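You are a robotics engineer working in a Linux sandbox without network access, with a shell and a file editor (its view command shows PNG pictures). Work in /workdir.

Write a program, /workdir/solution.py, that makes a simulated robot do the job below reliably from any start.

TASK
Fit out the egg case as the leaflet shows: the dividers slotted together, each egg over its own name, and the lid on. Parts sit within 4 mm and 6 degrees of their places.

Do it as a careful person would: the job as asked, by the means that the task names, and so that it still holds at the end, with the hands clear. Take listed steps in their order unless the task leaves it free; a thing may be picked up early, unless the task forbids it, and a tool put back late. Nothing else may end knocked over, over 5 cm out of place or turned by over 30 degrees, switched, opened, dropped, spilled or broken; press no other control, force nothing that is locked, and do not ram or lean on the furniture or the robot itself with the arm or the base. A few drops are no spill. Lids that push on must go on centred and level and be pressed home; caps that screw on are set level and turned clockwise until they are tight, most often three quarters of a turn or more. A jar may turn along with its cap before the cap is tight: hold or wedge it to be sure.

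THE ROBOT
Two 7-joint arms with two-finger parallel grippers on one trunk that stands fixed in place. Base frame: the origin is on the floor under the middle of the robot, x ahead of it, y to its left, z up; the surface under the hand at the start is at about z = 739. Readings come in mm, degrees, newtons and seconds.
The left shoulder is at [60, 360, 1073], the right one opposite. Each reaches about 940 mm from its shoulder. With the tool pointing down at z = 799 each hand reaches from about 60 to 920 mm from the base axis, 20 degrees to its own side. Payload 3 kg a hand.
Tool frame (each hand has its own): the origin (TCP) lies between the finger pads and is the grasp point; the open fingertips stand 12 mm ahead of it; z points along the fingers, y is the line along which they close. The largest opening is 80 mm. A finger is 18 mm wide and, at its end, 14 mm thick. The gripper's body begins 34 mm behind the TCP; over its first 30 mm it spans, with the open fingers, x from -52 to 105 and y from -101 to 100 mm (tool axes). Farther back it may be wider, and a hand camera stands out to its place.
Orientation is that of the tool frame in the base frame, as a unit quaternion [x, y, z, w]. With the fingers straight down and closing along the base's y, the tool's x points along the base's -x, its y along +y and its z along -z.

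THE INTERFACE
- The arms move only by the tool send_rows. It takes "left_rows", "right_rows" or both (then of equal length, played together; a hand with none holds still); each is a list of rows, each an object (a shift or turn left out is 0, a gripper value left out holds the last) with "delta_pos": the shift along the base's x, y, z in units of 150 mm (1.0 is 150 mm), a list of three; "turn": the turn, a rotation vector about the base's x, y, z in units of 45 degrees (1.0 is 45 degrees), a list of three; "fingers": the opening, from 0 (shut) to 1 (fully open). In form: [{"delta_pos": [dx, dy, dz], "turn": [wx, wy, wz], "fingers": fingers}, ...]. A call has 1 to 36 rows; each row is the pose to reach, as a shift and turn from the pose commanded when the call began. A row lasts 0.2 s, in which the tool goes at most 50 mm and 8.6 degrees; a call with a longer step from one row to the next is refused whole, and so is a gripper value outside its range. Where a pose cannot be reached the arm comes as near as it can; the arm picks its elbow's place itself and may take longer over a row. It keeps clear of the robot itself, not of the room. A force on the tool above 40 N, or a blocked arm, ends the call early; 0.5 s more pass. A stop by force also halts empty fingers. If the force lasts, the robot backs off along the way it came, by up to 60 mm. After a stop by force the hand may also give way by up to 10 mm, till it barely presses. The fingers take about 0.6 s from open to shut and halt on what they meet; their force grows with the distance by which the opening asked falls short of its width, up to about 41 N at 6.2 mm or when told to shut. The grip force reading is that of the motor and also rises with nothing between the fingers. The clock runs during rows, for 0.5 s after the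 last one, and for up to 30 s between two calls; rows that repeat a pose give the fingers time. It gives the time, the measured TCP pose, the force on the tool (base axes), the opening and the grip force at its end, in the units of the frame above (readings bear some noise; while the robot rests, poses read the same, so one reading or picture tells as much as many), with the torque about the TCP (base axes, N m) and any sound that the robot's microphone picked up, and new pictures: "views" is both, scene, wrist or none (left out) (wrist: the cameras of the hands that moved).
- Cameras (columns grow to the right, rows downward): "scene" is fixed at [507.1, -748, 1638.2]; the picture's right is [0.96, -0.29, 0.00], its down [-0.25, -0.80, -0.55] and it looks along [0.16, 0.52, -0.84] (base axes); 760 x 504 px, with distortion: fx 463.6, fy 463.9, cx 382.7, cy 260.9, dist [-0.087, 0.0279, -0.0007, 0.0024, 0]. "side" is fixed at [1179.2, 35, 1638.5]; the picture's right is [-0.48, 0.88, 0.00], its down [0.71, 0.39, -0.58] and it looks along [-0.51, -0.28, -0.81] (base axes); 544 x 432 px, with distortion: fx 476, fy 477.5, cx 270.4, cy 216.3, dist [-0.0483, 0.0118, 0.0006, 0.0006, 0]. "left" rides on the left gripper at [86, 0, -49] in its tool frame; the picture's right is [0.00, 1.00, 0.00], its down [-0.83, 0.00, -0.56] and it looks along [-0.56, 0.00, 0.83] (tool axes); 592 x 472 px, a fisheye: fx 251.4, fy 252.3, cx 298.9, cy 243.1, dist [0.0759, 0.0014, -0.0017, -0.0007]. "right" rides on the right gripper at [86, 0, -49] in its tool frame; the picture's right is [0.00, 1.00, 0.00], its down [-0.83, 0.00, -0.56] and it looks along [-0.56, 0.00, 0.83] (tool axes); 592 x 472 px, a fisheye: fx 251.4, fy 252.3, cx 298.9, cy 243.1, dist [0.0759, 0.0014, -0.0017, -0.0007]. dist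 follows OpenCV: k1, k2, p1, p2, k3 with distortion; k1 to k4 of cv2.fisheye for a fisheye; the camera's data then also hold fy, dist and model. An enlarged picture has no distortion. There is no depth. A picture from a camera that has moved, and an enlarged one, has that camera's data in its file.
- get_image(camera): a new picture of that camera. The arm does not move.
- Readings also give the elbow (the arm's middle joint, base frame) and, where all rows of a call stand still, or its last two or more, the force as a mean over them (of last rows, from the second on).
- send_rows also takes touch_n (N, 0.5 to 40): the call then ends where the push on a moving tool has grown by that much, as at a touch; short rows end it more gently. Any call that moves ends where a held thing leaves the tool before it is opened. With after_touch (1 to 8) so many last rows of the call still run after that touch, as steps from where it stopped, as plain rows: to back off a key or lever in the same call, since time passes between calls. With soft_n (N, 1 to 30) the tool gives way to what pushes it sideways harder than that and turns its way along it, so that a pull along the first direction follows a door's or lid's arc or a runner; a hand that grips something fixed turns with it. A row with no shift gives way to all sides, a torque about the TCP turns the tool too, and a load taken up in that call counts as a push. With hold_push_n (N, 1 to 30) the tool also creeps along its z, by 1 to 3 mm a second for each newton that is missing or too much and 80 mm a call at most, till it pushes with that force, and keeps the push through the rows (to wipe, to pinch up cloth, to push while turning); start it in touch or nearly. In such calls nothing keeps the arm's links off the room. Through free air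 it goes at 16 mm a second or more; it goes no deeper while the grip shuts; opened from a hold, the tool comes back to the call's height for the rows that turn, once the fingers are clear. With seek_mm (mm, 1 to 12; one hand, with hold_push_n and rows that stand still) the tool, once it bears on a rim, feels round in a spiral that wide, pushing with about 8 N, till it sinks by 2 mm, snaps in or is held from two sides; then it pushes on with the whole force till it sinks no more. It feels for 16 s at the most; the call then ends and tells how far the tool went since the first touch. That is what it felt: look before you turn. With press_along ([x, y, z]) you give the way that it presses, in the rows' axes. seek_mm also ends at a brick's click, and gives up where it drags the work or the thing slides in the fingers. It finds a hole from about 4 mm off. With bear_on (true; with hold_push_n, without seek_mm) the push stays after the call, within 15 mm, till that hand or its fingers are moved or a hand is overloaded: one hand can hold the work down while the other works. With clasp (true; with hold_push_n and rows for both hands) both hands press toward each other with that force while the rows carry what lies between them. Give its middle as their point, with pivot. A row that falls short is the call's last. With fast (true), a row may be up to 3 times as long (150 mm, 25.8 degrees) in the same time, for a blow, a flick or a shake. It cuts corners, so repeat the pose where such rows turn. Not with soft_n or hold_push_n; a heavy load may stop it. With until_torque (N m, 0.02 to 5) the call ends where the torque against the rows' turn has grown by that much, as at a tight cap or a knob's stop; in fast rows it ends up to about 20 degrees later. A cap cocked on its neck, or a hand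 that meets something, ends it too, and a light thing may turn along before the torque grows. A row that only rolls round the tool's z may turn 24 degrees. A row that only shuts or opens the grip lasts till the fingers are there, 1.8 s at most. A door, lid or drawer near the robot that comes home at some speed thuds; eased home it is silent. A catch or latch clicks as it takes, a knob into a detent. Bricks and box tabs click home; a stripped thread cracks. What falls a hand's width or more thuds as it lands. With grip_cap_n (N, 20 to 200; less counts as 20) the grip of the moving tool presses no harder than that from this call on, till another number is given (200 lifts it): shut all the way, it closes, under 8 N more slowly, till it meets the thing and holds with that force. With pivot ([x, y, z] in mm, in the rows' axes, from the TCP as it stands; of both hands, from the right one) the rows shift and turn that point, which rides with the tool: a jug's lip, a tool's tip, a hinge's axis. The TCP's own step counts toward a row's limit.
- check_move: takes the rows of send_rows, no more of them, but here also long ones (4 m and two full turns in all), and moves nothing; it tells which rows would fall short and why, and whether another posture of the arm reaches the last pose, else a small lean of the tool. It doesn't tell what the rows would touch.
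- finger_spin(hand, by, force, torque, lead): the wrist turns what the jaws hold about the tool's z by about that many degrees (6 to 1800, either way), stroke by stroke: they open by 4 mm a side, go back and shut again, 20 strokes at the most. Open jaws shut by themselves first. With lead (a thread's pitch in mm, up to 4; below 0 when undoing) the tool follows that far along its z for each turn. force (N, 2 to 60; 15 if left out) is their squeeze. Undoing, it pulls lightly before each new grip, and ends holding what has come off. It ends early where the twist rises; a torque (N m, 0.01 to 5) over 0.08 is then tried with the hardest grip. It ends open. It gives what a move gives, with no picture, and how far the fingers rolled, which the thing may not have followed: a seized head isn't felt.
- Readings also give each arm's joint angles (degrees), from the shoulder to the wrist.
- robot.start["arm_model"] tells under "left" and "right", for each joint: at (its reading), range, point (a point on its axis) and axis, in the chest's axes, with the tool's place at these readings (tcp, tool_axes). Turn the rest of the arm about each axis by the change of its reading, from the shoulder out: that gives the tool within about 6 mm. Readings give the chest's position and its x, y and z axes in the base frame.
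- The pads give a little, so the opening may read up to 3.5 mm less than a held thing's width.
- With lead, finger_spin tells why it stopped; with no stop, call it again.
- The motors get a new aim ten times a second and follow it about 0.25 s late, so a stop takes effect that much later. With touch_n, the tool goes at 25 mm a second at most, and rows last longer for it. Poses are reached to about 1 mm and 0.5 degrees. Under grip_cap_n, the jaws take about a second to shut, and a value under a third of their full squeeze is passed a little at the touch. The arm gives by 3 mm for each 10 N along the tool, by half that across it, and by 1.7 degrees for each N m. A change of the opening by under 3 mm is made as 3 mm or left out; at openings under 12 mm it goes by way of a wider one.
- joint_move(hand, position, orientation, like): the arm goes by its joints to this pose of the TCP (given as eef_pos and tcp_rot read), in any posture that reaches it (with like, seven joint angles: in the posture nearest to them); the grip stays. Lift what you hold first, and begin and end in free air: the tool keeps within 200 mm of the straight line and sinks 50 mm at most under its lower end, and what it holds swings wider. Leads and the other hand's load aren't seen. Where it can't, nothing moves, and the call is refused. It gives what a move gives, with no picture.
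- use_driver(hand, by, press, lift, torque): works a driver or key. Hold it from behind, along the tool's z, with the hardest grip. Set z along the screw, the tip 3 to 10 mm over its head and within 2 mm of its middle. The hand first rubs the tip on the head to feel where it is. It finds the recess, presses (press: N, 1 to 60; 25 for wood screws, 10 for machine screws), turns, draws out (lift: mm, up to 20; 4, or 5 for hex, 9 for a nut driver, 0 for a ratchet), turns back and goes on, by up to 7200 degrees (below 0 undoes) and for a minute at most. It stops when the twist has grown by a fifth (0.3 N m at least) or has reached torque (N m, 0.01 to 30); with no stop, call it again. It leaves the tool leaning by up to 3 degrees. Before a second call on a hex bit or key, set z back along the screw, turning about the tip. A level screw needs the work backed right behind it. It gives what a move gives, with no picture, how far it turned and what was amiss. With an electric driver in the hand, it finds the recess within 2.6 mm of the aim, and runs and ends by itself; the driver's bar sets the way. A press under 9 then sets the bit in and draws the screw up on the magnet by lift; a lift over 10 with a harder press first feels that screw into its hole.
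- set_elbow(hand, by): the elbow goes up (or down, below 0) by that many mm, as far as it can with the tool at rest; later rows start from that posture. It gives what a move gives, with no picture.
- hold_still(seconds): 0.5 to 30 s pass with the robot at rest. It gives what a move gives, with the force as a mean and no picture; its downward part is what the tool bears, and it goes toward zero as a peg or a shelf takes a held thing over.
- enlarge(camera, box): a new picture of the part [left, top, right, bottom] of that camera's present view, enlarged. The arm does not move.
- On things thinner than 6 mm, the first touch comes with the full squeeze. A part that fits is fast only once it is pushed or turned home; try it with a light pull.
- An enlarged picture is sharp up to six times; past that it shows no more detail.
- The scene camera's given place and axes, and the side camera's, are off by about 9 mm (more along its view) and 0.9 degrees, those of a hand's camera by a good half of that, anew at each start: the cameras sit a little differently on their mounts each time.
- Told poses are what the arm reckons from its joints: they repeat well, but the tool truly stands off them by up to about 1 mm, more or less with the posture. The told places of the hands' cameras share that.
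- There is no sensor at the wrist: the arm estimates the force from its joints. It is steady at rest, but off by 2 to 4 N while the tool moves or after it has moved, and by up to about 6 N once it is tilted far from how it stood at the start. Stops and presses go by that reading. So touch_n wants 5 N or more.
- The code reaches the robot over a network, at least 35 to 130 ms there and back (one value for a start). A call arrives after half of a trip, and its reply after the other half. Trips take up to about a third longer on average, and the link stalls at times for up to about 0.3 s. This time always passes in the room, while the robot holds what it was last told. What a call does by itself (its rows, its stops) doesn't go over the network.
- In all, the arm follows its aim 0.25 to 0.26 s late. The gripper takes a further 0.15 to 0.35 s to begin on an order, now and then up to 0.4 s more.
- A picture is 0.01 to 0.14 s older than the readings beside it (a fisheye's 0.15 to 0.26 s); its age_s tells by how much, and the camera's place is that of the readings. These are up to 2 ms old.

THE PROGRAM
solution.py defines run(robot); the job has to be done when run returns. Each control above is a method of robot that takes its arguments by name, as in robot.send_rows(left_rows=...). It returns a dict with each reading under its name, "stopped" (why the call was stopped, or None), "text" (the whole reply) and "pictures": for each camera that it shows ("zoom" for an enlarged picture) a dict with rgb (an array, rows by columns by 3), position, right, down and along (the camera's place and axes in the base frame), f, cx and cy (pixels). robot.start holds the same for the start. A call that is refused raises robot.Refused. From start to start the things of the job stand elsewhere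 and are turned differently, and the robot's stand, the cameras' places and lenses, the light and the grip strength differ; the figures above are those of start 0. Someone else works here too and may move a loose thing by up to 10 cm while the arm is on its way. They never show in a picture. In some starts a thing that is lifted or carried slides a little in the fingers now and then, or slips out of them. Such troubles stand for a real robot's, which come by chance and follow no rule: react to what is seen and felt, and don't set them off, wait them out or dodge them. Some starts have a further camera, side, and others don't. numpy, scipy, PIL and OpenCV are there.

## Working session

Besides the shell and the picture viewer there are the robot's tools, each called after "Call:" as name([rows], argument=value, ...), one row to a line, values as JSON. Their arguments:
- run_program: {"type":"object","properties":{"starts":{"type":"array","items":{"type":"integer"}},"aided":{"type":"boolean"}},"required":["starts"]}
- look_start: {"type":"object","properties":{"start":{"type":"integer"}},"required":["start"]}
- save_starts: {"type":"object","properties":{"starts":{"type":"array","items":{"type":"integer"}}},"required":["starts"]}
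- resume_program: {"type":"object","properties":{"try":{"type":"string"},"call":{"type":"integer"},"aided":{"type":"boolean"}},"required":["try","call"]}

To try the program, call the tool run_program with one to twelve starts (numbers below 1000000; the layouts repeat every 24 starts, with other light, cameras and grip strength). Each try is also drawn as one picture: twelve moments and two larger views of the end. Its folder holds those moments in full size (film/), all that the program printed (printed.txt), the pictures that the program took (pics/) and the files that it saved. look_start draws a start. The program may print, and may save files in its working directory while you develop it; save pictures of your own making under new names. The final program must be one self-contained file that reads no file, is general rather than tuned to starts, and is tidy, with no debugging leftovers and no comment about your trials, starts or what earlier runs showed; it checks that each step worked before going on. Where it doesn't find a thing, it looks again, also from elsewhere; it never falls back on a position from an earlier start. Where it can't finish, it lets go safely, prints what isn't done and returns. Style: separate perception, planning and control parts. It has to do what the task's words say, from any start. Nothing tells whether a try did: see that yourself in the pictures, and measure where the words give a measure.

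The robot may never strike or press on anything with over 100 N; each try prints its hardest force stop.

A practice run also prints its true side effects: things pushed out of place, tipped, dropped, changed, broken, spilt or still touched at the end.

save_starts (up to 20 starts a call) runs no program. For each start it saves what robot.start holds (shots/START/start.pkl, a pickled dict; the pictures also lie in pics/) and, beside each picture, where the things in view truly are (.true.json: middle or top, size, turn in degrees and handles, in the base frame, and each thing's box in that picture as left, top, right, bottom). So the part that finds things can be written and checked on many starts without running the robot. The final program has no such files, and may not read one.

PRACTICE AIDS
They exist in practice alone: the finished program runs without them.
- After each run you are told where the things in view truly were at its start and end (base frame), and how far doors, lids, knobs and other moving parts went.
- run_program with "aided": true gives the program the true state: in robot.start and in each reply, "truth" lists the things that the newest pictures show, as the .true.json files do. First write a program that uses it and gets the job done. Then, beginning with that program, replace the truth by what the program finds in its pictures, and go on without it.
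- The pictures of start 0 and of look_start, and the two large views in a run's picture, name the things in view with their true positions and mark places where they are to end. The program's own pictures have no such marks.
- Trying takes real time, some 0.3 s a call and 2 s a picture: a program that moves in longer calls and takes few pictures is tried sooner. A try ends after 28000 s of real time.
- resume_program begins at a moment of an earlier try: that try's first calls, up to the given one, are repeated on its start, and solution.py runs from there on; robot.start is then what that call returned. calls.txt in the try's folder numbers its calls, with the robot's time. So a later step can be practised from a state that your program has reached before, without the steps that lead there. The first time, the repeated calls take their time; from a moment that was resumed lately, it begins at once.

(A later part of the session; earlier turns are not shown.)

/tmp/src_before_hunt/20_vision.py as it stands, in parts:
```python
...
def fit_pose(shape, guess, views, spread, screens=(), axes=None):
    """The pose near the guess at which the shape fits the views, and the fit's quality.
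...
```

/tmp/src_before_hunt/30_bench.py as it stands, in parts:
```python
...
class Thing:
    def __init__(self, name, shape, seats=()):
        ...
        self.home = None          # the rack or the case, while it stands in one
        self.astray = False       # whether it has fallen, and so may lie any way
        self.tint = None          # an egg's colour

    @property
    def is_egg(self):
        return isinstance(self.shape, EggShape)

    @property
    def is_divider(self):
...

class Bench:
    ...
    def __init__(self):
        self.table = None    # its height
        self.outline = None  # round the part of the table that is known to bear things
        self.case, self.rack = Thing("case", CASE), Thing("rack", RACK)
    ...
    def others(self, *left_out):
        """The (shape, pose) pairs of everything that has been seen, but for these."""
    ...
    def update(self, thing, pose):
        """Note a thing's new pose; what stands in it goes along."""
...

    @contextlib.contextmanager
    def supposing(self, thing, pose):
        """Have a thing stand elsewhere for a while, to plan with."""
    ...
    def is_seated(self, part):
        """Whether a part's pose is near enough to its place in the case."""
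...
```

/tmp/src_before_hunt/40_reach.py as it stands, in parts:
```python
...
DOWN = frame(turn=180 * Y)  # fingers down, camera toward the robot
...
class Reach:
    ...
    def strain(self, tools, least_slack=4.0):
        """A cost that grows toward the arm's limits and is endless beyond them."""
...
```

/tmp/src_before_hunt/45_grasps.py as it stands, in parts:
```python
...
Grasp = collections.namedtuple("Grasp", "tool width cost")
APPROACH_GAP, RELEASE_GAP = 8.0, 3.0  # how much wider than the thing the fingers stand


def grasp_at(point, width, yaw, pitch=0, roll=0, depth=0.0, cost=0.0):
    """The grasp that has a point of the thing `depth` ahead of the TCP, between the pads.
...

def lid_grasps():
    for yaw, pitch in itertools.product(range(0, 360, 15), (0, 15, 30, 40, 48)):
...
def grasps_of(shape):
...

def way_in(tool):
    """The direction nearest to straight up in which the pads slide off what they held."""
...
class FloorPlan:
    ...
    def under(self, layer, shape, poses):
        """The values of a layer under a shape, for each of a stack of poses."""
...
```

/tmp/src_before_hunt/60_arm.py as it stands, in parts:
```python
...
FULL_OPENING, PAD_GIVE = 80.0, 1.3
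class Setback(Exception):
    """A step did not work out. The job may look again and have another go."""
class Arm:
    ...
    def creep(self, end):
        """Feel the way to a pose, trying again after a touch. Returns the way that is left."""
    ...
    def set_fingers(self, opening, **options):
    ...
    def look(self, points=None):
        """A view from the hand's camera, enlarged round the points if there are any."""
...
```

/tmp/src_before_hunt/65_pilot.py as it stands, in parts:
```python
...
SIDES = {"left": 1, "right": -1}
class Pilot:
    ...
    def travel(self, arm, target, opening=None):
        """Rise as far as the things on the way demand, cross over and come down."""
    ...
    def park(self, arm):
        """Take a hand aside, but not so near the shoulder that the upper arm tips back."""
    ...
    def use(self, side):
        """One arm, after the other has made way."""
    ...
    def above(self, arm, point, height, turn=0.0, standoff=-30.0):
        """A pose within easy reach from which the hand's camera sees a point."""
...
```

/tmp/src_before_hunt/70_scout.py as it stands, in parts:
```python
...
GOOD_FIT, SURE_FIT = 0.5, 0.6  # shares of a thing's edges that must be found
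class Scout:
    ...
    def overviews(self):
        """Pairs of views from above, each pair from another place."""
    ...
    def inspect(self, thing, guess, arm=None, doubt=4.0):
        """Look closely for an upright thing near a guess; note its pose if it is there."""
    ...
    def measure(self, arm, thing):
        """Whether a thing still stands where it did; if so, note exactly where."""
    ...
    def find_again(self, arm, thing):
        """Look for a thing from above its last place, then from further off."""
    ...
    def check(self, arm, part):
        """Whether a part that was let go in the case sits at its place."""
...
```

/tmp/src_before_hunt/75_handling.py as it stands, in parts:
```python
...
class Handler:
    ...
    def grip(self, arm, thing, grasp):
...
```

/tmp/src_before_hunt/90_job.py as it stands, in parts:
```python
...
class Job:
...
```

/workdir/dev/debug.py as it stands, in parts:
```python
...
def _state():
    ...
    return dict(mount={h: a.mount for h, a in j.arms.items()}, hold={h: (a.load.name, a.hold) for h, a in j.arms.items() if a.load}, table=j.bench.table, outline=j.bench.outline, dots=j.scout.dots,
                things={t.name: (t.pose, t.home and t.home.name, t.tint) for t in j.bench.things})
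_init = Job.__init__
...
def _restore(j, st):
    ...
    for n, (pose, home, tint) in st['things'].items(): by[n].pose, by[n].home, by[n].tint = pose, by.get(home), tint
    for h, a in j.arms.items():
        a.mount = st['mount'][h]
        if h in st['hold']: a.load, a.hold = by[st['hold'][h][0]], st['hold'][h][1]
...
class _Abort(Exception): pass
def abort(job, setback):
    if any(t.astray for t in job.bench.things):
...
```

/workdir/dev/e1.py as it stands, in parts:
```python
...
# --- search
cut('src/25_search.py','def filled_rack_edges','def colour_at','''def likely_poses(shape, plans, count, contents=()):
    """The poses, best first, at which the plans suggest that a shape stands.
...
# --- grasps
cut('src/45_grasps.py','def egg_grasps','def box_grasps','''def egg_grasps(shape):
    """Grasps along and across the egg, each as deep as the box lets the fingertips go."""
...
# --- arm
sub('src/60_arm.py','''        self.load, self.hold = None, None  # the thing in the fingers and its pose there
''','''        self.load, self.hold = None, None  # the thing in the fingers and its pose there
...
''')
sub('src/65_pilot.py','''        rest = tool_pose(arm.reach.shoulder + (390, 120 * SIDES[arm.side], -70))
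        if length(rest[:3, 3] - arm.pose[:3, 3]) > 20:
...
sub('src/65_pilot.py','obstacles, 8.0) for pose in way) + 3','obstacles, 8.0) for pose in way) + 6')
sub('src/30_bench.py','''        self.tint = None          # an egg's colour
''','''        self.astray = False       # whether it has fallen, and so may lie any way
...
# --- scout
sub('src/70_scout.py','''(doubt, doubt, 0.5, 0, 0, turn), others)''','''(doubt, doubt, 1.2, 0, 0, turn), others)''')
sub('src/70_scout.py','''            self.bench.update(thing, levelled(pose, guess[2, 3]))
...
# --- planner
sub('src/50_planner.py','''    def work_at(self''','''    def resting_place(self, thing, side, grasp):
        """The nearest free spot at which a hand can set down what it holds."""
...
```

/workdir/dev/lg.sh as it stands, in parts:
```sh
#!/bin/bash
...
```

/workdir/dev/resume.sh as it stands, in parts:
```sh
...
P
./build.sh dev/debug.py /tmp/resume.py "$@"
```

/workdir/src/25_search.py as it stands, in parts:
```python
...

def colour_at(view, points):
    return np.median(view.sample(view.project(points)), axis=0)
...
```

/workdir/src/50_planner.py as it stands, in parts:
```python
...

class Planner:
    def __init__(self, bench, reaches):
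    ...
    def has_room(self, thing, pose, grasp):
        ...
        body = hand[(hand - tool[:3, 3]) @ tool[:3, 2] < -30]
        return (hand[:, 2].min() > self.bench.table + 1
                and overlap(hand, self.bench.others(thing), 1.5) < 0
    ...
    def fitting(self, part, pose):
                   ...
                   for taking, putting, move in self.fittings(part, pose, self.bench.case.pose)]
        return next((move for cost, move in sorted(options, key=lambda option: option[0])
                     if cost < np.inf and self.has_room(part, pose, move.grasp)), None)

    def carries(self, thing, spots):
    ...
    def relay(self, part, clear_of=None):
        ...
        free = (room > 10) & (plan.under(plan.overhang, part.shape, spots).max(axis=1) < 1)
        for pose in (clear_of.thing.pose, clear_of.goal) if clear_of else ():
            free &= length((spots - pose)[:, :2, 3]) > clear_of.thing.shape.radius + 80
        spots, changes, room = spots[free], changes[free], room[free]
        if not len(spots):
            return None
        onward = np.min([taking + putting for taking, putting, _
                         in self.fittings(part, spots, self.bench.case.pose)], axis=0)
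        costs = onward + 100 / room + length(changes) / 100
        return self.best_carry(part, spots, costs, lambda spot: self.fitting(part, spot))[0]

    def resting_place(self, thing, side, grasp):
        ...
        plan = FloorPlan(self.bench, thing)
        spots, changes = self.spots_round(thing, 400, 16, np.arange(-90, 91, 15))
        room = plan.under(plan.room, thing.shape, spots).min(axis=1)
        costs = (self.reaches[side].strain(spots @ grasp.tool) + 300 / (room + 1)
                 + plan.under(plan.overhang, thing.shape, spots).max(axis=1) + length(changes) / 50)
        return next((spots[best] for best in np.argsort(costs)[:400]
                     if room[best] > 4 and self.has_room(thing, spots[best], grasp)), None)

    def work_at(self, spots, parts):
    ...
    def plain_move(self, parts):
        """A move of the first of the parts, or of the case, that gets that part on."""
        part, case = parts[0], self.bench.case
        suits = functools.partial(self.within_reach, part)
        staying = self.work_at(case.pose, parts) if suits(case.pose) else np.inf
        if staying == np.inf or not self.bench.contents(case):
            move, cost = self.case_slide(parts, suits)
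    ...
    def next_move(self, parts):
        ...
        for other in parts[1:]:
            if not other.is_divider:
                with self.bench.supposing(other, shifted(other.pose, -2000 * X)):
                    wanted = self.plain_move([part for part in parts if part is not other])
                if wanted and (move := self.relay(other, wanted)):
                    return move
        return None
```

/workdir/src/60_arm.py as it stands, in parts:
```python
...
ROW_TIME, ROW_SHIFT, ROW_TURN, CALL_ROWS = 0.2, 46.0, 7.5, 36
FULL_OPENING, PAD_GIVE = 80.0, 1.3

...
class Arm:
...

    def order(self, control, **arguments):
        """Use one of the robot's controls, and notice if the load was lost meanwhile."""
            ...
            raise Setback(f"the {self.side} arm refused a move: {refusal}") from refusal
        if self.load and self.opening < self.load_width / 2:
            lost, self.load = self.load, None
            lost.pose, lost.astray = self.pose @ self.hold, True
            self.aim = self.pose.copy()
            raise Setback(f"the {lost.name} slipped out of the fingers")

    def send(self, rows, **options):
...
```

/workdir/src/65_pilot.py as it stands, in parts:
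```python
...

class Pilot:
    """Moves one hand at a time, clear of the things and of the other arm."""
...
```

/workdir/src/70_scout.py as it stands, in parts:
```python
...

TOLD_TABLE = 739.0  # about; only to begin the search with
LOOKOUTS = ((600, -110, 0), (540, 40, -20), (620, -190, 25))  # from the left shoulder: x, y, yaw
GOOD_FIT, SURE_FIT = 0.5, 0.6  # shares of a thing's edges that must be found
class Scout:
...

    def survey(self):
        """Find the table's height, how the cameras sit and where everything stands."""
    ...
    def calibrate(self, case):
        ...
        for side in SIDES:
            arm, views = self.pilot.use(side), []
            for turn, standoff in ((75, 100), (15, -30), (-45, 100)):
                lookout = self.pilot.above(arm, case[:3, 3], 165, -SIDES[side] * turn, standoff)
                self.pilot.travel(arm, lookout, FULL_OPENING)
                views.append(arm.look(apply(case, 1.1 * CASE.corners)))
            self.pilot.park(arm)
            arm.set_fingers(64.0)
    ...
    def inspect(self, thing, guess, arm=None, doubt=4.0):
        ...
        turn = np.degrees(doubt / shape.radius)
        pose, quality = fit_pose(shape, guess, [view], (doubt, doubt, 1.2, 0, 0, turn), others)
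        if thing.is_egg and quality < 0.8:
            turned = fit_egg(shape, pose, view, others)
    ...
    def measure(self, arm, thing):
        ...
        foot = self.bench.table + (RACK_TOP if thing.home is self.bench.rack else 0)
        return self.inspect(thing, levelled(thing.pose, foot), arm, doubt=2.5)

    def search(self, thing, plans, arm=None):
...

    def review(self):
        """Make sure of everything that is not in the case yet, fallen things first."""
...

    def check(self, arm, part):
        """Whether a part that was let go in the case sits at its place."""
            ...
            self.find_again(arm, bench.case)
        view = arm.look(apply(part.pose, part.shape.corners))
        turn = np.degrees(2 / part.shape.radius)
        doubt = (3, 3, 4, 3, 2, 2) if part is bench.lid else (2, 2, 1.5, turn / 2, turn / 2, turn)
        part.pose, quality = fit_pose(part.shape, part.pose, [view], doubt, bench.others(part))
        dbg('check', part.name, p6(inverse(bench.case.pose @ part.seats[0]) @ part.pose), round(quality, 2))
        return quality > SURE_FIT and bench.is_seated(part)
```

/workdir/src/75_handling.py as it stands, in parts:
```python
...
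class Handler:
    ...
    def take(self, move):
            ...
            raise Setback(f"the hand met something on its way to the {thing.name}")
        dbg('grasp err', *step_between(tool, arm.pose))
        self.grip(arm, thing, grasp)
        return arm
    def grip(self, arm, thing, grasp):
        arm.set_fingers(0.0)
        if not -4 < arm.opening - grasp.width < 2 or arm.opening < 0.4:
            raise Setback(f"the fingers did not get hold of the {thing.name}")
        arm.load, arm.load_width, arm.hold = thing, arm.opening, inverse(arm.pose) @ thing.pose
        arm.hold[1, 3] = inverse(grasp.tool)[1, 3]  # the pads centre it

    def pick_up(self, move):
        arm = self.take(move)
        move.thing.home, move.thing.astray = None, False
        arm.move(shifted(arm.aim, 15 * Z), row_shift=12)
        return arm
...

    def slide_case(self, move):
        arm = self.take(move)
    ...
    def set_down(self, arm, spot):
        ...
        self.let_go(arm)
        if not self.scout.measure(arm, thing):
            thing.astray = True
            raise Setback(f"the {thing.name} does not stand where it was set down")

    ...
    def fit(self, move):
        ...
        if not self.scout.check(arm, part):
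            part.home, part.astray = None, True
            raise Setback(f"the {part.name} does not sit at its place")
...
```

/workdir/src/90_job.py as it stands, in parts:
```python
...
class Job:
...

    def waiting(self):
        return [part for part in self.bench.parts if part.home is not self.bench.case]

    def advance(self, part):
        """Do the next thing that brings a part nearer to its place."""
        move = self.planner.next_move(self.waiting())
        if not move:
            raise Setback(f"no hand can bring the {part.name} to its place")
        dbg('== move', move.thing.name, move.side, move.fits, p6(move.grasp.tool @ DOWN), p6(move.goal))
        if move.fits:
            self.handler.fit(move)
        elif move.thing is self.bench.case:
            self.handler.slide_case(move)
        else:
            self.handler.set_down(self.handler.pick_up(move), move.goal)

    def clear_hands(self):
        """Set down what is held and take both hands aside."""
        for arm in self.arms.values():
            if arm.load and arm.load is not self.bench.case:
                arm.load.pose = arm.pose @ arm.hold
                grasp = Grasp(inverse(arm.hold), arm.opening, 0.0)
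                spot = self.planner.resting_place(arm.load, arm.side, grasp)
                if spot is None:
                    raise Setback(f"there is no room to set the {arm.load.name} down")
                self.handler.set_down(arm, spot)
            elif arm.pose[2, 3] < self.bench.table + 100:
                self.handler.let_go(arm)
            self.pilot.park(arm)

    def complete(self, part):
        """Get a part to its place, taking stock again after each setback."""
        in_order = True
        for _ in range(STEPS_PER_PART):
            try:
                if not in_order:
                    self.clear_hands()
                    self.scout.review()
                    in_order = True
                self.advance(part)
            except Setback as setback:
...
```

View /workdir/pics/a.png

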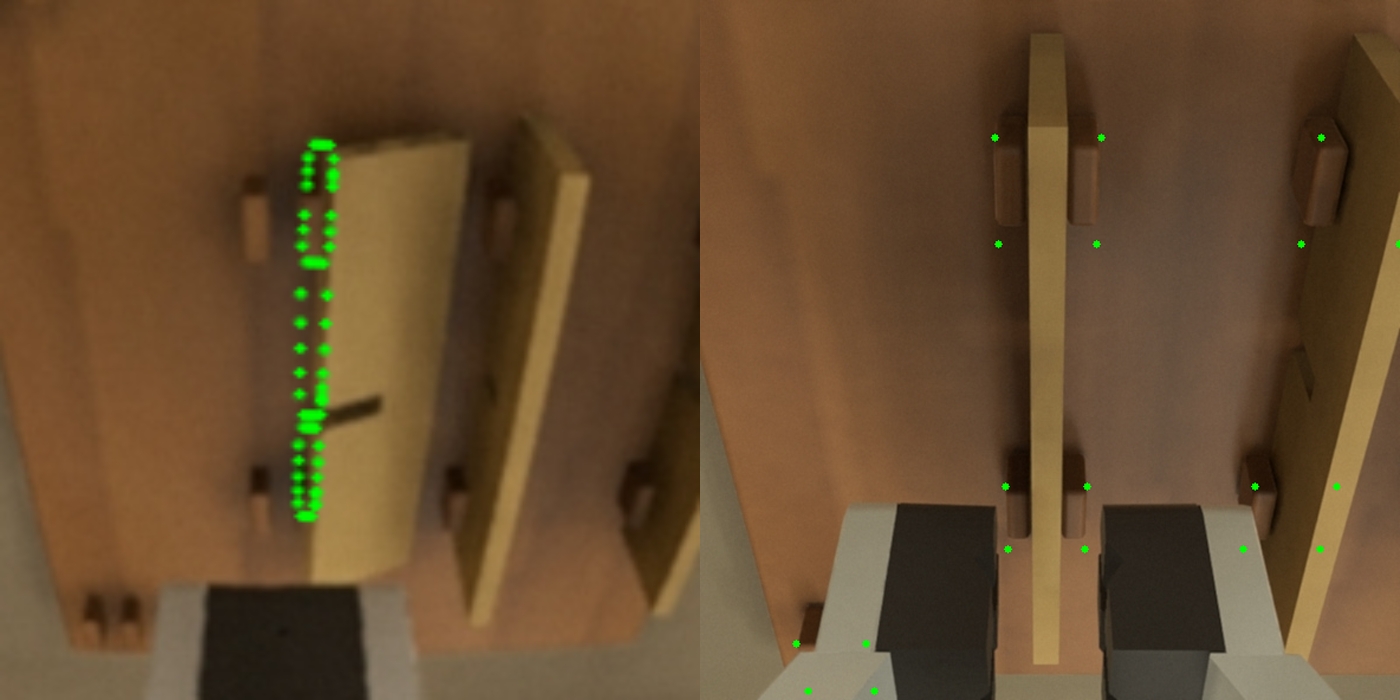

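```bash
cd /workdir/dev && python3 - <<'E'
from ed import *
# ---- bench
sub('src/30_bench.py','''        self.astray = False       # whether it has fallen, and so may lie any way
''','''        self.lost = False         # it has fallen and has not been seen since
        self.askew = False        # it lies otherwise than upright on the table
''')
# ---- grasps
sub('src/45_grasps.py','''def lid_grasps():''','''def edge_grasps(shape, pose):
    """Grasps from above across a divider that lies on its side at this pose."""
    up = pose[2, :3] * (0, 1, 1)
    level = axes_at(shape.middle, np.cross(up, X), up)
    _, half_width, half_height = apply(inverse(level), shape.corners).max(axis=0)
    places = (26, 58, 76, 94) if shape is LONG_DIVIDER else (12, 25, 38)
    for place, sign, yaw, pitch, rise in itertools.product(
            places, (-1, 1), (0, 180), (0, 15, 30, 42), (0, 1, 2)):
        grasp = grasp_at((sign * place, 0, rise + 2 - half_height), 2 * half_width, yaw, pitch,
                         depth=FINGERTIP, cost=10 + 4 * rise + place / 30)
        yield grasp._replace(tool=level @ grasp.tool)


def handover_grasps(shape):
    """Grasps by the top anywhere along a divider that is held in the air."""
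    places = np.linspace(-1, 1, 8) * (shape.half_length - 11)
    for place, yaw, pitch in itertools.product(places, (0, 180), (-15, 0, 15, 30, 45)):
        yield grasp_at((place, 0, 20), DIVIDER_THICKNESS, yaw, pitch, cost=abs(place) / 20)


def attitude(shape, tool):
    """How a thing in this grasp comes onto the table: upright, unless it is a divider."""
    if not isinstance(shape, DividerShape):
        return np.eye(4)
    across = tool[:3, 1] * (0, 1, 1) * np.sign(np.cross(tool[:3, 1], X) @ tool[:3, 2])
    rolled = inverse(axes_at(0 * Z, across, np.cross(X, across)))
    return shifted(rolled, -apply(rolled, shape.corners)[:, 2].min() * Z)


def lid_grasps():''')
sub('src/45_grasps.py','''def way_in(tool):''','''def hands_clash(grasps):
    """Whether two hands would touch as each goes straight to or from its grasp of one thing."""
    for moving, still in itertools.permutations(grasps):
        hand, other = (hand_shape(round(grasp.width + HANDOVER_GAP)) for grasp in (moving, still))
        tool = inverse(still.tool) @ moving.tool
        if other.hides(apply(tool, -5000 * Z), apply(tool, hand.wireframe), 12.0).any():
            return True
    return False


def way_in(tool):''')
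sub('src/45_grasps.py','''APPROACH_GAP, RELEASE_GAP = 8.0, 3.0  # how much wider than the thing the fingers stand
''','''# How much wider than the thing the fingers stand.
APPROACH_GAP, RELEASE_GAP, HANDOVER_GAP = 8.0, 3.0, 12.0
''')
# ---- planner
sub('src/50_planner.py','''        spots, changes = self.spots_round(thing, 400, 16, np.arange(-90, 91, 15))
        room = plan.under(plan.room, thing.shape, spots).min(axis=1)
        costs = (self.reaches[side].strain(spots @ grasp.tool) + 300 / (room + 1)
                 + plan.under(plan.overhang, thing.shape, spots).max(axis=1) + length(changes) / 50)
        return next((spots[best] for best in np.argsort(costs)[:400]
                     if room[best] > 4 and self.has_room(thing, spots[best], grasp)), None)
''','''        spots, changes = self.spots_round(thing, 400, 16, np.arange(-180, 180, 20))
        room = plan.under(plan.room, thing.shape, spots).min(axis=1)
        costs = (400 / (room + 1) + plan.under(plan.overhang, thing.shape, spots).max(axis=1)
                 + np.minimum(self.onward(thing, spots), 2 * SHIFT_COST) + length(changes) / 80)
        spots = spots @ attitude(thing.shape, grasp.tool)
        costs += self.reaches[side].strain(spots @ grasp.tool)
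        return next((spots[best] for best in np.argsort(costs)[:400]
                     if room[best] > 4 and self.has_room(thing, spots[best], grasp)), None)

    def handover(self, divider, side, held):
        """The move by which the other hand takes a divider by its top, between the arms."""
        other = next(each for each in self.reaches if each != side)
        meetings = standing(block((520, 570, 620), (0,), (-20, 0, 20)), self.bench.table + 210)
        options = []
        for grasp in handover_grasps(divider.shape):
            tools = {side: held.tool, other: grasp.tool}
            left, right = tools["left"][:3, 2], tools["right"][:3, 2]
            angle = np.degrees(np.arccos(np.clip(left @ right, -1, 1)))
            if 65 < angle < 140:
                poses = meetings @ inverse(axes_at(0 * Z, right - left, -right - left))
                costs = sum(self.reaches[each].strain(poses @ tools[each], 30) for each in tools)
                options.append((costs.min() + grasp.cost + abs(angle - 100) / 10,
                                Move(divider, other, grasp, poses[costs.argmin()], fits=False)))
        return cheapest(options, lambda move: not hands_clash((held, move.grasp)))

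    def rescue(self, part):
        """A move that picks up a part that lies askew, so that it can be stood upright."""
        grasps = [*grasps_of(part.shape),
                  *(edge_grasps(part.shape, part.pose) if part.is_divider else ())]
        options = [(grasp.cost + reach.strain(part.pose @ grasp.tool),
                    Move(part, side, grasp, None, fits=False))
                   for (side, reach), grasp in itertools.product(self.reaches.items(), grasps)]
        return cheapest(options, lambda move: self.has_room(part, part.pose, move.grasp))
''')
sub('src/50_planner.py','''        return next((move for cost, move in sorted(options, key=lambda option: option[0])
                     if cost < np.inf and self.has_room(part, pose, move.grasp)), None)
''','''        return cheapest(options, lambda move: self.has_room(part, pose, move.grasp))

    def onward(self, part, spots):
        """The least cost of taking a part from each of the spots into the case."""
        return np.min([taking + putting for taking, putting, _
                       in self.fittings(part, spots, self.bench.case.pose)], axis=0)
''')
sub('src/50_planner.py','''        onward = np.min([taking + putting for taking, putting, _
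                         in self.fittings(part, spots, self.bench.case.pose)], axis=0)
        costs = onward + 100 / room + length(changes) / 100
''','''        costs = self.onward(part, spots) + 100 / room + length(changes) / 100
''')
sub('src/50_planner.py','''class Planner:''','''def cheapest(options, suits):
    """Of some (cost, move) pairs, the cheapest move that is possible and suits, or None."""
    return next((move for cost, move in sorted(options, key=lambda option: option[0])
                 if cost < np.inf and suits(move)), None)


class Planner:''')
sub('src/50_planner.py','''        part, case = parts[0], self.bench.case
        suits =''','''        part, case = parts[0], self.bench.case
        if part.askew:
            return self.rescue(part)
        suits =''')
sub('src/50_planner.py','''        for pose in (clear_of.thing.pose, clear_of.goal) if clear_of else ():
            free &= length((spots - pose)[:, :2, 3]) > clear_of.thing.shape.radius + 80
''','''        for pose in (clear_of.thing.pose, clear_of.goal) if clear_of else ():
            free &= length((spots - pose)[:, :2, 3]) > clear_of.thing.shape.radius + 80
''')
sub('src/50_planner.py','Move(part, side, grasp, None, fits=False))','Move(part, side, grasp, part.pose, fits=False))')
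sub('src/50_planner.py','''            if not other.is_divider:
                with self.bench.supposing(other, shifted(other.pose, -2000 * X)):
                    wanted = self.plain_move([part for part in parts if part is not other])
                if wanted and (move := self.relay(other, wanted)):
                    return move
''','''            with self.bench.supposing(other, shifted(other.pose, -2000 * X)):
                wanted = self.plain_move([part for part in parts if part is not other])
            if wanted and (move := self.rescue(other) if other.askew else self.relay(other, wanted)):
                return move
''')
# ---- arm
sub('src/60_arm.py','''        if self.load and self.opening < self.load_width / 2:
            lost, self.load = self.load, None
            lost.pose, lost.astray = self.pose @ self.hold, True
            self.aim = self.pose.copy()
            raise Setback(f"the {lost.name} slipped out of the fingers")
''','''        if self.load and (self.opening < EMPTY_OPENING or "left the tool" in str(self.stopped)):
            thing, self.load = self.load, None
            thing.pose, thing.lost = self.pose @ self.hold, True
            self.aim = self.pose.copy()
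            raise Setback(f"the {thing.name} slipped out of the fingers")
''')
sub('src/60_arm.py','FULL_OPENING, PAD_GIVE = 80.0, 1.3','FULL_OPENING, EMPTY_OPENING, PAD_GIVE = 80.0, 0.8, 1.3')
# ---- scout
sub('src/70_scout.py','''    def survey(self):''','''    def look_round(self, arm, points):
        """Three close views of some points, from different sides."""
        foot, views = np.r_[points[:, :2].mean(axis=0), points[:, 2].min()], []
        for turn, standoff in ((75, 100), (15, -30), (-45, 100)):
            lookout = self.pilot.above(arm, foot, 165, -SIDES[arm.side] * turn, standoff)
            self.pilot.travel(arm, lookout, FULL_OPENING)
            views.append(arm.look(points))
        return views

    def survey(self):''')
sub('src/70_scout.py','''            arm, views = self.pilot.use(side), []
            for turn, standoff in ((75, 100), (15, -30), (-45, 100)):
                lookout = self.pilot.above(arm, case[:3, 3], 165, -SIDES[side] * turn, standoff)
                self.pilot.travel(arm, lookout, FULL_OPENING)
                views.append(arm.look(apply(case, 1.1 * CASE.corners)))
''','''            arm = self.pilot.use(side)
            views = self.look_round(arm, apply(case, 1.1 * CASE.corners))
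''')
sub('src/70_scout.py','''        pose, quality = fit_pose(shape, guess, [view], (doubt, doubt, 1.2, 0, 0, turn), others)
''','''        pose, quality = fit_pose(shape, guess, [view], (doubt, doubt, 1.2, 0, 0, turn), others,
                                 axes=frame(guess[:3, 3]))
''')
sub('src/70_scout.py','''        return self.inspect(thing, levelled(thing.pose, foot), arm, doubt=2.5)
''','''        guess = thing.pose if thing.askew else levelled(thing.pose, foot)
        return self.inspect(thing, guess, arm, doubt=2.5)
''')
cut('src/70_scout.py','    def review(self):','    def check(self, arm, part):','''    def hunt(self, thing):
        """Find a thing that has fallen: where it was last, else wherever a wide view suggests."""
        bench, shape = self.bench, thing.shape
        last, known = levelled(thing.pose, bench.table), bench.others(thing)
        hints = (pose for views in self.overviews()
                 for pose in tumbled_poses(shape, last, 90, views, known)[:2])
        for pose in itertools.chain([last], hints):
            arm = self.pilot.use(side_of(pose))
            for doubt in (35, 6):
                place = shifted(last, (apply(pose, shape.middle) - last[:3, 3]) * (1, 1, 0))
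                views = self.look_round(arm, apply(place, drum(shape.radius + 2.5 * doubt, 0, 40)))
                pose, quality = fit_fallen(shape, place, doubt, views, known)
                dbg('hunt', thing.name, p6(pose), apply(pose, shape.middle), round(quality, 2), true_of(thing, pose))
            if quality > SURE_FIT:
                bench.note_found(thing, pose)
                return
        raise Setback(f"the {thing.name} was not found after its fall")

    def review(self):
        """Make sure of everything that is not in the case yet."""
        bench = self.bench
        loose = [bench.case, *(part for part in bench.parts if part.home is not bench.case)]
        for thing in loose:
            if thing.lost:
                self.hunt(thing)
        next(self.overviews())
        missing = [thing for thing in loose
                   if thing.home is not bench.case and not thing.askew and not self.measure(None, thing)]
        for thing in missing:
            self.find_again(self.pilot.use(side_of(thing.pose)), thing)

    def watch_load(self, arm):
        """Whether the load is seen in the fingers; if so, note how it lies there."""
        load = arm.load
        view = arm.look(apply(arm.pose @ arm.hold, load.shape.corners))
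        firm = np.array((0.5, 0.3, 0.5, 0, 0.5, 0.8) if load.is_divider else (1, 0.6, 1, 1, 1, 2))

        def fit(slide, doubt):
            return fit_pose(load.shape, view.tool @ slide @ arm.hold, [view], firm + doubt,
                            self.bench.others(load), axes=view.tool)

        pose, quality = fit(np.eye(4), 0)
        slides = [frame(way * Z, turn * Y) for way in (0, 5) for turn in (0, -10, 10)]
        doubt = (3, 0, 3, 0, 5, 0)
        if load.is_divider and load.askew:  # it may have rolled as the fingers shut
            middle = arm.hold @ frame(load.shape.middle)
            slides = [middle @ frame(turn=roll * X) @ inverse(middle)
                      for roll in rolls_to_fill(arm.hold, arm.opening + PAD_GIVE)]
            doubt = (1.5, 0.5, 3, 6, 3, 1)
        slid = max((fit(slide, doubt) for slide in slides), key=lambda each: each[1])
        dbg('hold', load.name, *(f'{p6(inverse(view.tool) @ p @ inverse(arm.hold))} {q:.2f}' for p, q in ((pose, quality), slid)))
        if slid[1] > quality + 0.05:
            pose, quality = slid
        if quality > SURE_FIT:
            arm.hold = inverse(view.tool) @ pose
        load.pose = arm.pose @ arm.hold
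        return quality > SURE_FIT

    def refit(self, arm, thing, doubt, screens=()):
        """Whether a thing is seen about where it is thought to be; note its exact pose."""
        view = arm.look(apply(thing.pose, thing.shape.corners))
        pose, quality = fit_pose(thing.shape, thing.pose, [view], doubt,
                                 [*self.bench.others(thing), *screens])
        dbg('refit', thing.name, p6(inverse(thing.pose) @ pose), round(quality, 2))
        thing.pose = pose
        return quality > SURE_FIT

''')
cut('src/70_scout.py','''        view = arm.look(apply(part.pose, part.shape.corners))
''',None,'''        turn = np.degrees(2 / part.shape.radius)
        doubt = (3, 3, 4, 3, 2, 2) if part is bench.lid else (2, 2, 1.5, turn / 2, turn / 2, turn)
        return self.refit(arm, part, doubt) and bench.is_seated(part)
''')
sub('src/25_search.py','''def colour_at(view, points):''','''def rolls_to_fill(hold, opening):
    """The turns about its length after which a held divider is about as wide as the opening."""
    rolls = np.arange(-100, 101, 10)
    across = (hold @ frames(0 * Z, rolls[:, None] * X))[:, 1, 1:3]
    misses = abs(abs(across) @ (DIVIDER_THICKNESS, DIVIDER_HEIGHT) - opening)
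    return rolls[misses < misses.min() + 2.5]


def colour_at(view, points):''')
sub('src/30_bench.py','''    @contextlib.contextmanager''','''    def note_found(self, thing, pose):
        """Note how a thing lies after a fall. It may have come to rest at its very place."""
        self.update(thing, pose)
        thing.lost = False
        thing.home = self.case if thing.seats and self.is_seated(thing) else None
        corners = thing.shape.corners
        off_level = length(apply(pose, corners) - apply(levelled(pose, self.table), corners))
        thing.askew = not thing.home and off_level.max() > 3.0

    @contextlib.contextmanager''')
sub('src/65_pilot.py','''class Pilot:''','''def side_of(pose):
    return "left" if pose[1, 3] > 0 else "right"


class Pilot:''')
# ---- handling
sub('src/75_handling.py','''        dbg('grasp err', *step_between(tool, arm.pose))
''','''        if thing.is_divider and grasp.width > DIVIDER_THICKNESS:
            arm.creep(shifted(tool, -3.5 * Z))  # down to what it lies on, for its edges are thin
            arm.move(shifted(arm.aim, 0.5 * Z))
        dbg('grasp err', *step_between(tool, arm.pose))
''')
sub('src/75_handling.py','''        if not -4 < arm.opening - grasp.width < 2 or arm.opening < 0.4:
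            raise''','''        as_planned = -4 < arm.opening - grasp.width < 2 or thing.is_divider and thing.askew
        if arm.opening < EMPTY_OPENING or not as_planned:
            thing.lost = thing.askew
            raise''')
sub('src/75_handling.py','''        arm.hold[1, 3] = inverse(grasp.tool)[1, 3]  # the pads centre it
''','''        arm.hold[1, 3] -= (arm.hold @ grasp.tool)[1, 3]  # the pads centre it
''')
sub('src/75_handling.py','''        move.thing.home, move.thing.astray = None, False
''','''        move.thing.home = None
''')
sub('src/75_handling.py','''    def slide_case(self, move):''','''    def hand_over(self, giver, move):
        """Hold the load out to the other hand, which takes it."""
        thing, grasp, taker = move.thing, move.grasp, self.pilot.arms[move.side]
        self.pilot.travel(giver, move.goal @ inverse(giver.hold))
        thing.pose = giver.pose @ giver.hold
        screens = [(hand_shape(round(giver.opening)), giver.pose)]

        def short_of_grasp(way):
            return thing.pose @ grasp.tool @ frame(-way * Z)

        taker.move(short_of_grasp(130), opening=grasp.width + HANDOVER_GAP)
        try:
            taker.move(short_of_grasp(35), row_shift=20)
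            if not self.scout.refit(taker, thing, (3, 3, 3, 5, 2, 2), screens):
                raise Setback(f"the {thing.name} was not seen in the other hand")
            taker.move(short_of_grasp(24))
            if taker.creep(short_of_grasp(0)) > 2.5:
                raise Setback(f"the hand met something on its way to the {thing.name}")
            self.grip(taker, thing, grasp)
            giver.load = None
            giver.set_fingers(giver.opening + HANDOVER_GAP)
        finally:
            empty = giver if taker.load else taker
            empty.move(empty.aim @ frame(-110 * Z), row_shift=20)
        thing.askew = False
        self.pilot.park(giver)
        self.scout.watch_load(taker)

    def slide_case(self, move):''')
sub('src/75_handling.py','''        if not self.scout.measure(arm, thing):
            thing.astray = True
''','''        thing.askew = False
        if tilt_of(spot) > 15 or not self.scout.measure(arm, thing):
            thing.lost = True
''')
sub('src/75_handling.py','part.home, part.astray = None, True','part.home, part.lost = None, True')
# ---- job
cut('src/90_job.py','    def waiting(self):','    def complete(self, part):','''    def waiting(self):
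        return [part for part in self.bench.parts if part.home is not self.bench.case]

    def advance(self, part):
        """Do the next thing that brings a part nearer to its place."""
        move = self.planner.next_move(self.waiting())
        if not move:
            raise Setback(f"no hand can bring the {part.name} to its place")
        dbg('== move', move.thing.name, move.side, move.fits, p6(move.grasp.tool @ DOWN), p6(move.goal), move.grasp.width, move.grasp.cost)
        if move.fits:
            self.handler.fit(move)
        elif move.thing is self.bench.case:
            self.handler.slide_case(move)
        elif move.thing.askew:
            self.stand_up(move)
        else:
            self.handler.set_down(self.handler.pick_up(move), move.goal)

    def stand_up(self, move):
        """Stand a fallen part on the table, by way of the other hand if it is held sideways."""
        part, arm = move.thing, self.handler.pick_up(move)
        if self.scout.watch_load(arm) and tilt_of(attitude(part.shape, arm.grasp.tool)) > 15:
            handover = self.planner.handover(part, arm.side, arm.grasp)
            dbg('== handover', handover and (p6(handover.grasp.tool @ DOWN), p6(handover.goal)))
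            if handover:
                self.handler.hand_over(arm, handover)
        self.clear_hands()

    def clear_hands(self):
        """Set down what is held and take both hands aside."""
        for arm in sorted(self.arms.values(), key=lambda arm: bool(arm.load)):
            if arm.load and arm.load is not self.bench.case:
                arm.load.pose = arm.pose @ arm.hold
                spot = self.planner.resting_place(arm.load, arm.side, arm.grasp)
                if spot is None:
                    raise Setback(f"there is no room to set the {arm.load.name} down")
                self.handler.set_down(arm, spot)
            elif arm.pose[2, 3] < self.bench.table + 100:
                self.handler.let_go(arm)
            self.pilot.park(arm)

''')
sub('src/60_arm.py','''    def order(self, control, **arguments):''','''    @property
    def grasp(self):
        return Grasp(inverse(self.hold), self.opening + PAD_GIVE, 0.0)

    def order(self, control, **arguments):''')
sub('src/30_bench.py','''        self.table = None    # its height
''','''        self.table = 739.0   # its height: the told one, until it has been measured
''')
sub('src/70_scout.py','''TOLD_TABLE = 739.0  # about; only to begin the search with
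''','')
sub('src/70_scout.py','TOLD_TABLE','bench.table')
cut('dev/debug.py','def abort(job, setback):',None,'''_SETBACKS = []
def abort(job, setback):
    _SETBACKS.append(str(setback))
    if len(_SETBACKS) >= 4 and not any('slipped' in s for s in _SETBACKS[-4:]): raise _Abort
    return ''
def true_of(thing, pose):
    key = 'short divider' if 'short' in thing.name else 'boxed ' + thing.name if thing.is_egg else thing.name
    c = apply(pose, thing.shape.middle)
    ts = [t for t in SPY.truth or () if key in t['name']]
    if not ts: return ''
    t = min(ts, key=lambda t: length(c - t['centre']))
    return 'TRUE', t['centre'], t['yaw'], t['tilt']
''')
sub('dev/debug.py','''things={t.name: (t.pose, t.home and t.home.name, t.tint) for t in j.bench.things})''','''things={t.name: (t.pose, t.home and t.home.name, t.tint) for t in j.bench.things}, flags={t.name: (t.lost, t.askew) for t in j.bench.things})''')
sub('dev/debug.py','''    for h, a in j.arms.items():
        a.mount''','''    for n, f in st.get('flags', {}).items(): by[n].lost, by[n].askew = f
    for h, a in j.arms.items():
        a.mount''')
E
cat > f1.py <<'E'

# fault injection: drop chosen parts once on their way to the case; skip the eggs
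_DROP = {'long divider': 1, 'middle short divider': 1, 'left short divider': 1, 'right short divider': 1, 'lid': 1}
_RNG = None
_line_up = Handler.line_up
def _faulty_line_up(self, arm, seat, height):
    global _RNG
    if _RNG is None: _RNG = np.random.default_rng(int(abs(self.bench.case.pose[0, 3]) * 1000))
    if _DROP.get(arm.load.name):
        _DROP[arm.load.name] -= 1
        send = arm.send
        def bad(rows, **o):
            del arm.send
            k = min(len(rows) - 4, int(_RNG.choice([4, 4, 5, 5, 6, 7, 8, 9, 10])))
            rows = [dict(r) for r in rows[:k]]
            for r in rows[-2:]: r['fingers'] = (arm.opening + 9) / 80
            dbg('INJECT', arm.load.name, k)
            send(rows); _time.sleep(0.3); send([{'fingers': 0}])
        arm.send = bad
    return _line_up(self, arm, seat, height)
Handler.line_up = _faulty_line_up
E
cat > noeggs.py <<'E'

_survey = Scout.survey
def _s2(self):
    _survey(self)
    self.bench.parts[:] = [p for p in self.bench.parts if not p.is_egg]
Scout.survey = _s2
E
cd ..; ./build.sh dev/debug.py dev/f1.py dev/noeggs.py; grep -n astray src/*.py
```

```text
2323 solution.py
```

Call:
run_program(starts=[18,12], aided=true)

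```text
start 18: the program ran to its end; ended at 337 s after 172 calls; force stops 0; side effects: none; picture: runs/017_start18/film.png
truly, at the start (base frame, mm): egg case middle [778.0, -8.0, 778.0], turned -117.0 degrees; long divider middle [784.0, -304.0, 770.0], turned -95.0 degrees; short divider middle [665.0, -293.0, 770.0], turned -95.0 degrees; short divider middle [705.0, -297.0, 770.0], turned -95.0 degrees; short divider middle [745.0, -300.0, 770.0], turned -95.0 degrees; boxed thrush egg middle [834.0, 169.0, 765.0], turned -57.0 degrees; boxed dove egg middle [937.0, 224.0, 767.0], turned -94.0 degrees; boxed plover egg middle [645.0, 273.0, 770.0], turned -99.0 degrees; boxed rook egg middle [762.0, 270.0, 769.0], turned -111.0 degrees; boxed kestrel egg middle [842.0, 303.0, 769.0], turned -55.0 degrees; boxed grebe egg middle [687.0, 172.0, 769.0], turned -112.0 degrees; boxed nightjar egg middle [702.0, 394.0, 767.0], turned -47.0 degrees; boxed starling egg middle [626.0, 401.0, 766.0], turned -81.0 degrees; glazed lid middle [941.0, -290.0, 767.0], turned -110.0 degrees; divider rack middle [725.0, -299.0, 758.0], turned -95.0 degrees
truly, at the end (base frame, mm): egg case middle [694.0, -53.0, 778.0], turned -90.0 degrees; long divider middle [725.0, -136.0, 810.0], turned -93.0 degrees; short divider middle [665.0, -293.0, 770.0], turned -95.0 degrees; short divider middle [705.0, -297.0, 770.0], turned -95.0 degrees; short divider middle [745.0, -300.0, 770.0], turned -95.0 degrees; boxed thrush egg middle [834.0, 169.0, 765.0], turned -57.0 degrees; boxed dove egg middle [937.0, 224.0, 767.0], turned -94.0 degrees; boxed plover egg middle [645.0, 273.0, 770.0], turned -99.0 degrees; boxed rook egg middle [762.0, 270.0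, 769.0], turned -111.0 degrees; boxed kestrel egg middle [842.0, 303.0, 769.0], turned -55.0 degrees; boxed grebe egg middle [687.0, 172.0, 769.0], turned -112.0 degrees; boxed nightjar egg middle [702.0, 394.0, 767.0], turned -47.0 degrees; boxed starling egg middle [626.0, 401.0, 766.0], turned -81.0 degrees; glazed lid middle [941.0, -290.0, 767.0], turned -110.0 degrees; divider rack middle [725.0, -299.0, 758.0], turned -95.0 degrees
Setback: the long divider slipped out of the fingers.
Setback: no hand can bring the long divider to its place.
Setback: no hand can bring the long divider to its place.
Setback: no hand can bring the long divider to its place.
Setback: no hand can bring the long divider to its place.
aborted

start 12: the program ran to its end; ended at 163 s after 91 calls; force stops 0; side effects: eg long is still touched; picture: runs/017_start12/film.png
truly, at the start (base frame, mm): egg case middle [786.0, 136.0, 773.0], turned -112.0 degrees; long divider middle [794.0, -143.0, 765.0], turned -77.0 degrees; short divider middle [677.0, -170.0, 765.0], turned -77.0 degrees; short divider middle [716.0, -161.0, 765.0], turned -77.0 degrees; short divider middle [755.0, -152.0, 765.0], turned -77.0 degrees; boxed thrush egg middle [706.0, 307.0, 760.0], turned -63.0 degrees; boxed dove egg middle [809.0, 323.0, 762.0], turned -68.0 degrees; boxed plover egg middle [580.0, 381.0, 765.0], turned -91.0 degrees; boxed rook egg middle [655.0, 380.0, 764.0], turned -98.0 degrees; boxed kestrel egg middle [740.0, 399.0, 764.0], turned -91.0 degrees; boxed grebe egg middle [594.0, 312.0, 764.0], turned -52.0 degrees; boxed nightjar egg middle [667.0, 492.0, 762.0], turned -57.0 degrees; boxed starling egg middle [510.0, 473.0, 761.0], turned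 -65.0 degrees; glazed lid middle [917.0, -133.0, 762.0], turned -91.0 degrees
truly, at the end (base frame, mm): egg case middle [654.0, 80.0, 773.0], turned -85.0 degrees; long divider middle [753.0, -93.0, 780.0], turned -76.0 degrees; short divider middle [678.0, -169.0, 765.0], turned -77.0 degrees; short divider middle [717.0, -160.0, 765.0], turned -77.0 degrees; short divider middle [756.0, -152.0, 765.0], turned -77.0 degrees; boxed thrush egg middle [706.0, 307.0, 760.0], turned -63.0 degrees; boxed dove egg middle [809.0, 323.0, 762.0], turned -68.0 degrees; boxed plover egg middle [580.0, 381.0, 765.0], turned -91.0 degrees; boxed rook egg middle [655.0, 380.0, 764.0], turned -98.0 degrees; boxed kestrel egg middle [740.0, 399.0, 764.0], turned -91.0 degrees; boxed grebe egg middle [594.0, 312.0, 764.0], turned -52.0 degrees; boxed nightjar egg middle [667.0, 492.0, 762.0], turned -57.0 degrees; boxed starling egg middle [510.0, 473.0, 761.0], turned -65.0 degrees; glazed lid middle [917.0, -133.0, 762.0], turned -91.0 degrees; divider rack middle [737.0, -156.0, 753.0], turned -77.0 degrees; egg case leaflet middle [1068.0, 187.0, 877.0], turned -74.0 degrees
Setback: the long divider slipped out of the fingers.
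Setback: there is no room to set the long divider down.
Setback: there is no room to set the long divider down.
Setback: there is no room to set the long divider down.
Setback: there is no room to set the long divider down.
aborted
```

```bash
cd /workdir && cat > dev/ev.sh <<'E'
#!/bin/bash
# ev.sh run... : the events of a run
for r in "$@"; do r=$(basename $r); echo "--- $r"; grep -E "^(INJECT|hunt|SETBACK|== (move|handover)|WIGGLE${X})" /workdir/runs/$r/log.txt | sed -E 's/([0-9]\.[0-9][0-9])[0-9]+/\1/g; s/ +/ /g; s/array//g' | uniq -c | cut -c5-${W:-190}; done
E
chmod +x dev/ev.sh; X='|hold|grasp err' dev/ev.sh runs/017_*; dev/lg.sh 017_start12 | grep -v ' off' | tail -16; grep -B12 -m1 ^hunt runs/017_start18/log.txt | grep enlarge;  grep -B12 -m1 ^hunt runs/017_start12/log.txt | grep enlarge
```

```text
--- 017_start12
  1 == move case left False [ 0. -54.5 53. 0. -0. 0. ] [655.97 76.4 745.79 0. 0. -84.94] 9.0 2.72
  1 grasp err [ 0.1 -0.3 -0.39] [0.19 0.13 0.11]
  1 == move long divider right True [ 0. 0. 20. 0. -0. 180.] [0. 0. 8. 0. 0. 0.] 4.0 0.0
  1 grasp err [ 0.53 -0.09 -0.19] [ 0.14 0.18 -0.04]
  1 INJECT long divider 7
  1 SETBACK the long divider slipped out of the fingers
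  1 hunt long divider [761.47 -90.46 753.65 37.18 -28.93 -72.26] [753.41 -92.47 762.3 ] 0.81 ('TRUE', [753.0, -92.0, 763.0], -76.0, 44)
  1 hunt long divider [761.16 -90.33 754.18 37.03 -29.22 -72.28] [753.07 -92.29 762.82] 0.8 ('TRUE', [753.0, -92.0, 763.0], -76.0, 44)
  1 == move long divider right False [-56.39 2.75 14.85 -43.64 14.26 -5.75] [761.16 -90.33 754.18 37.03 -29.22 -72.28] 19.52 13.43
  1 grasp err [-0.03 -0.12 -3.45] [-0.16 -0.02 -0.01]
  1 hold long divider [-0.02 -0.01 -0.2 -0. -0.02 -0.14] 0.17 [-0.1 0.81 -0.88 41.29 -0.78 11.33] 0.75
  4 SETBACK there is no room to set the long divider down
--- 017_start18
  1 == move case right False [ 52. -54.5 53. 0. -0. 180. ] [692.92 -54.62 749.5 0. 0. -89.51] 9.0 3.76
  1 grasp err [ 0.26 -0.2 -0.5 ] [0.29 0.18 0.33]
  1 == move long divider right True [ 0. 0. 20. 0. -0. 180.] [0. 0. 8. 0. 0. 0.] 4.0 0.0
  1 grasp err [ 0.1 -0.29 0.12] [ 0.24 -0.09 -0.01]
  1 INJECT long divider 10
  1 SETBACK the long divider slipped out of the fingers
  1 hunt long divider [726.89 -93.35 777.16 -18.74 -18.95 -90.76] [726.95 -88.49 788.13] 0.62 ('TRUE', [725.0, -136.0, 810.0], -93.0, 24)
  1 hunt long divider [726.66 -92.91 777.81 -19.04 -18.96 -90.8 ] [726.77 -88.02 788.76] 0.56 ('TRUE', [725.0, -136.0, 810.0], -93.0, 24)
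  1 hunt long divider [1203.52 -13.22 799.14 46.88 -150.57 -27.48] [1198.5 -10.66 788.55] 0.0 ('TRUE', [725.0, -136.0, 810.0], -93.0, 24)
  1 hunt long divider [1173.49 4.19 775.54 -57.92 53.72 -76.64] [1184.9 4.64 779.24] 0.0 ('TRUE', [725.0, -136.0, 810.0], -93.0, 24)
  1 hunt long divider [ 711.9 -33.21 768.85 -107.07 95.94 -29.69] [719.45 -31.33 759.71] 0.43 ('TRUE', [725.0, -136.0, 810.0], -93.0, 24)
  1 hunt long divider [728.44 -45.44 757.09 -18.62 -18.5 -90.65] [728.54 -40.65 768.09] 0.52 ('TRUE', [725.0, -136.0, 810.0], -93.0, 24)
  1 hunt long divider [682.6 -61.74 736.97 49.9 -17.49 -84.39] [674.58 -65.58 745.02] 0.5 ('TRUE', [725.0, -136.0, 810.0], -93.0, 24)
  1 hunt long divider [664.66 -79.14 737.72 -0.82 7.15 -90.11] [665.72 -79.98 749.64] 0.5 ('TRUE', [725.0, -136.0, 810.0], -93.0, 24)
  1 hunt long divider [672.98 -78.15 731.07 32.03 -13.81 -93.64] [667.12 -80.12 741.35] 0.49 ('TRUE', [725.0, -136.0, 810.0], -93.0, 24)
  1 hunt long divider [663.95 -73.78 732.04 -6.52 -0.16 -88.81] [664.79 -72.88 743.98] 0.76 ('TRUE', [725.0, -136.0, 810.0], -93.0, 24)
  4 SETBACK no hand can bring the long divider to its place
inspect long divider [ 0.23 -0.29 -0.05 0. 0.06 0.07] 0.75
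#85 156.1 r 4 [739.3, -37.9, 792.7] F [-0.3, -0.6, 1.0] w 27.5 
#86 158.1 r 7 {'touch_n': 6.0} [739.3, -37.9, 766.9] F [0.6, -0.7, 1.3] w 27.5 
#87 159.1 r 2 {'touch_n': 6.0} [739.6, -38.0, 762.9] F [1.1, -0.9, 1.1] w 27.5 
#88 160.4 r 4 [739.5, -37.9, 763.0] F [0.7, -0.8, 1.2] w 27.5 
grasp err [-0.03 -0.12 -3.45] [-0.16 -0.02 -0.01]
#89 161.8 r 1 [739.6, -37.8, 763.6] F [0.9, -1.0, 2.1] w 4.1 
#90 163.3 r 5 [739.4, -38.2, 778.5] F [1.5, -1.2, 0.0] w 4.1 
hold long divider [-0.02 -0.01 -0.2 -0. -0.02 -0.14] 0.17 [-0.1 0.81 -0.88 41.29 -0.78 11.33] 0.75
SETBACK there is no room to set the long divider down

SETBACK there is no room to set the long divider down

SETBACK there is no room to set the long divider down

SETBACK there is no room to set the long divider down
#61 enlarge {'camera': 'right', 'box': [121, 94, 474, 372]}
#63 enlarge {'camera': 'right', 'box': [50, 60, 547, 315]}
#65 enlarge {'camera': 'right', 'box': [122, 92, 477, 371]}
#62 enlarge {'camera': 'right', 'box': [109, 85, 484, 376]}
#64 enlarge {'camera': 'right', 'box': [49, 61, 548, 322]}
#66 enlarge {'camera': 'right', 'box': [108, 89, 483, 375]}
```

```bash
cd /workdir && python3 dev/mont.py pics/a.png 3 500 0 runs/017_start18/v006{1,3,5}.jpg runs/017_start12/v00{62,84,91}.jpg
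```

```text
(no output)
```

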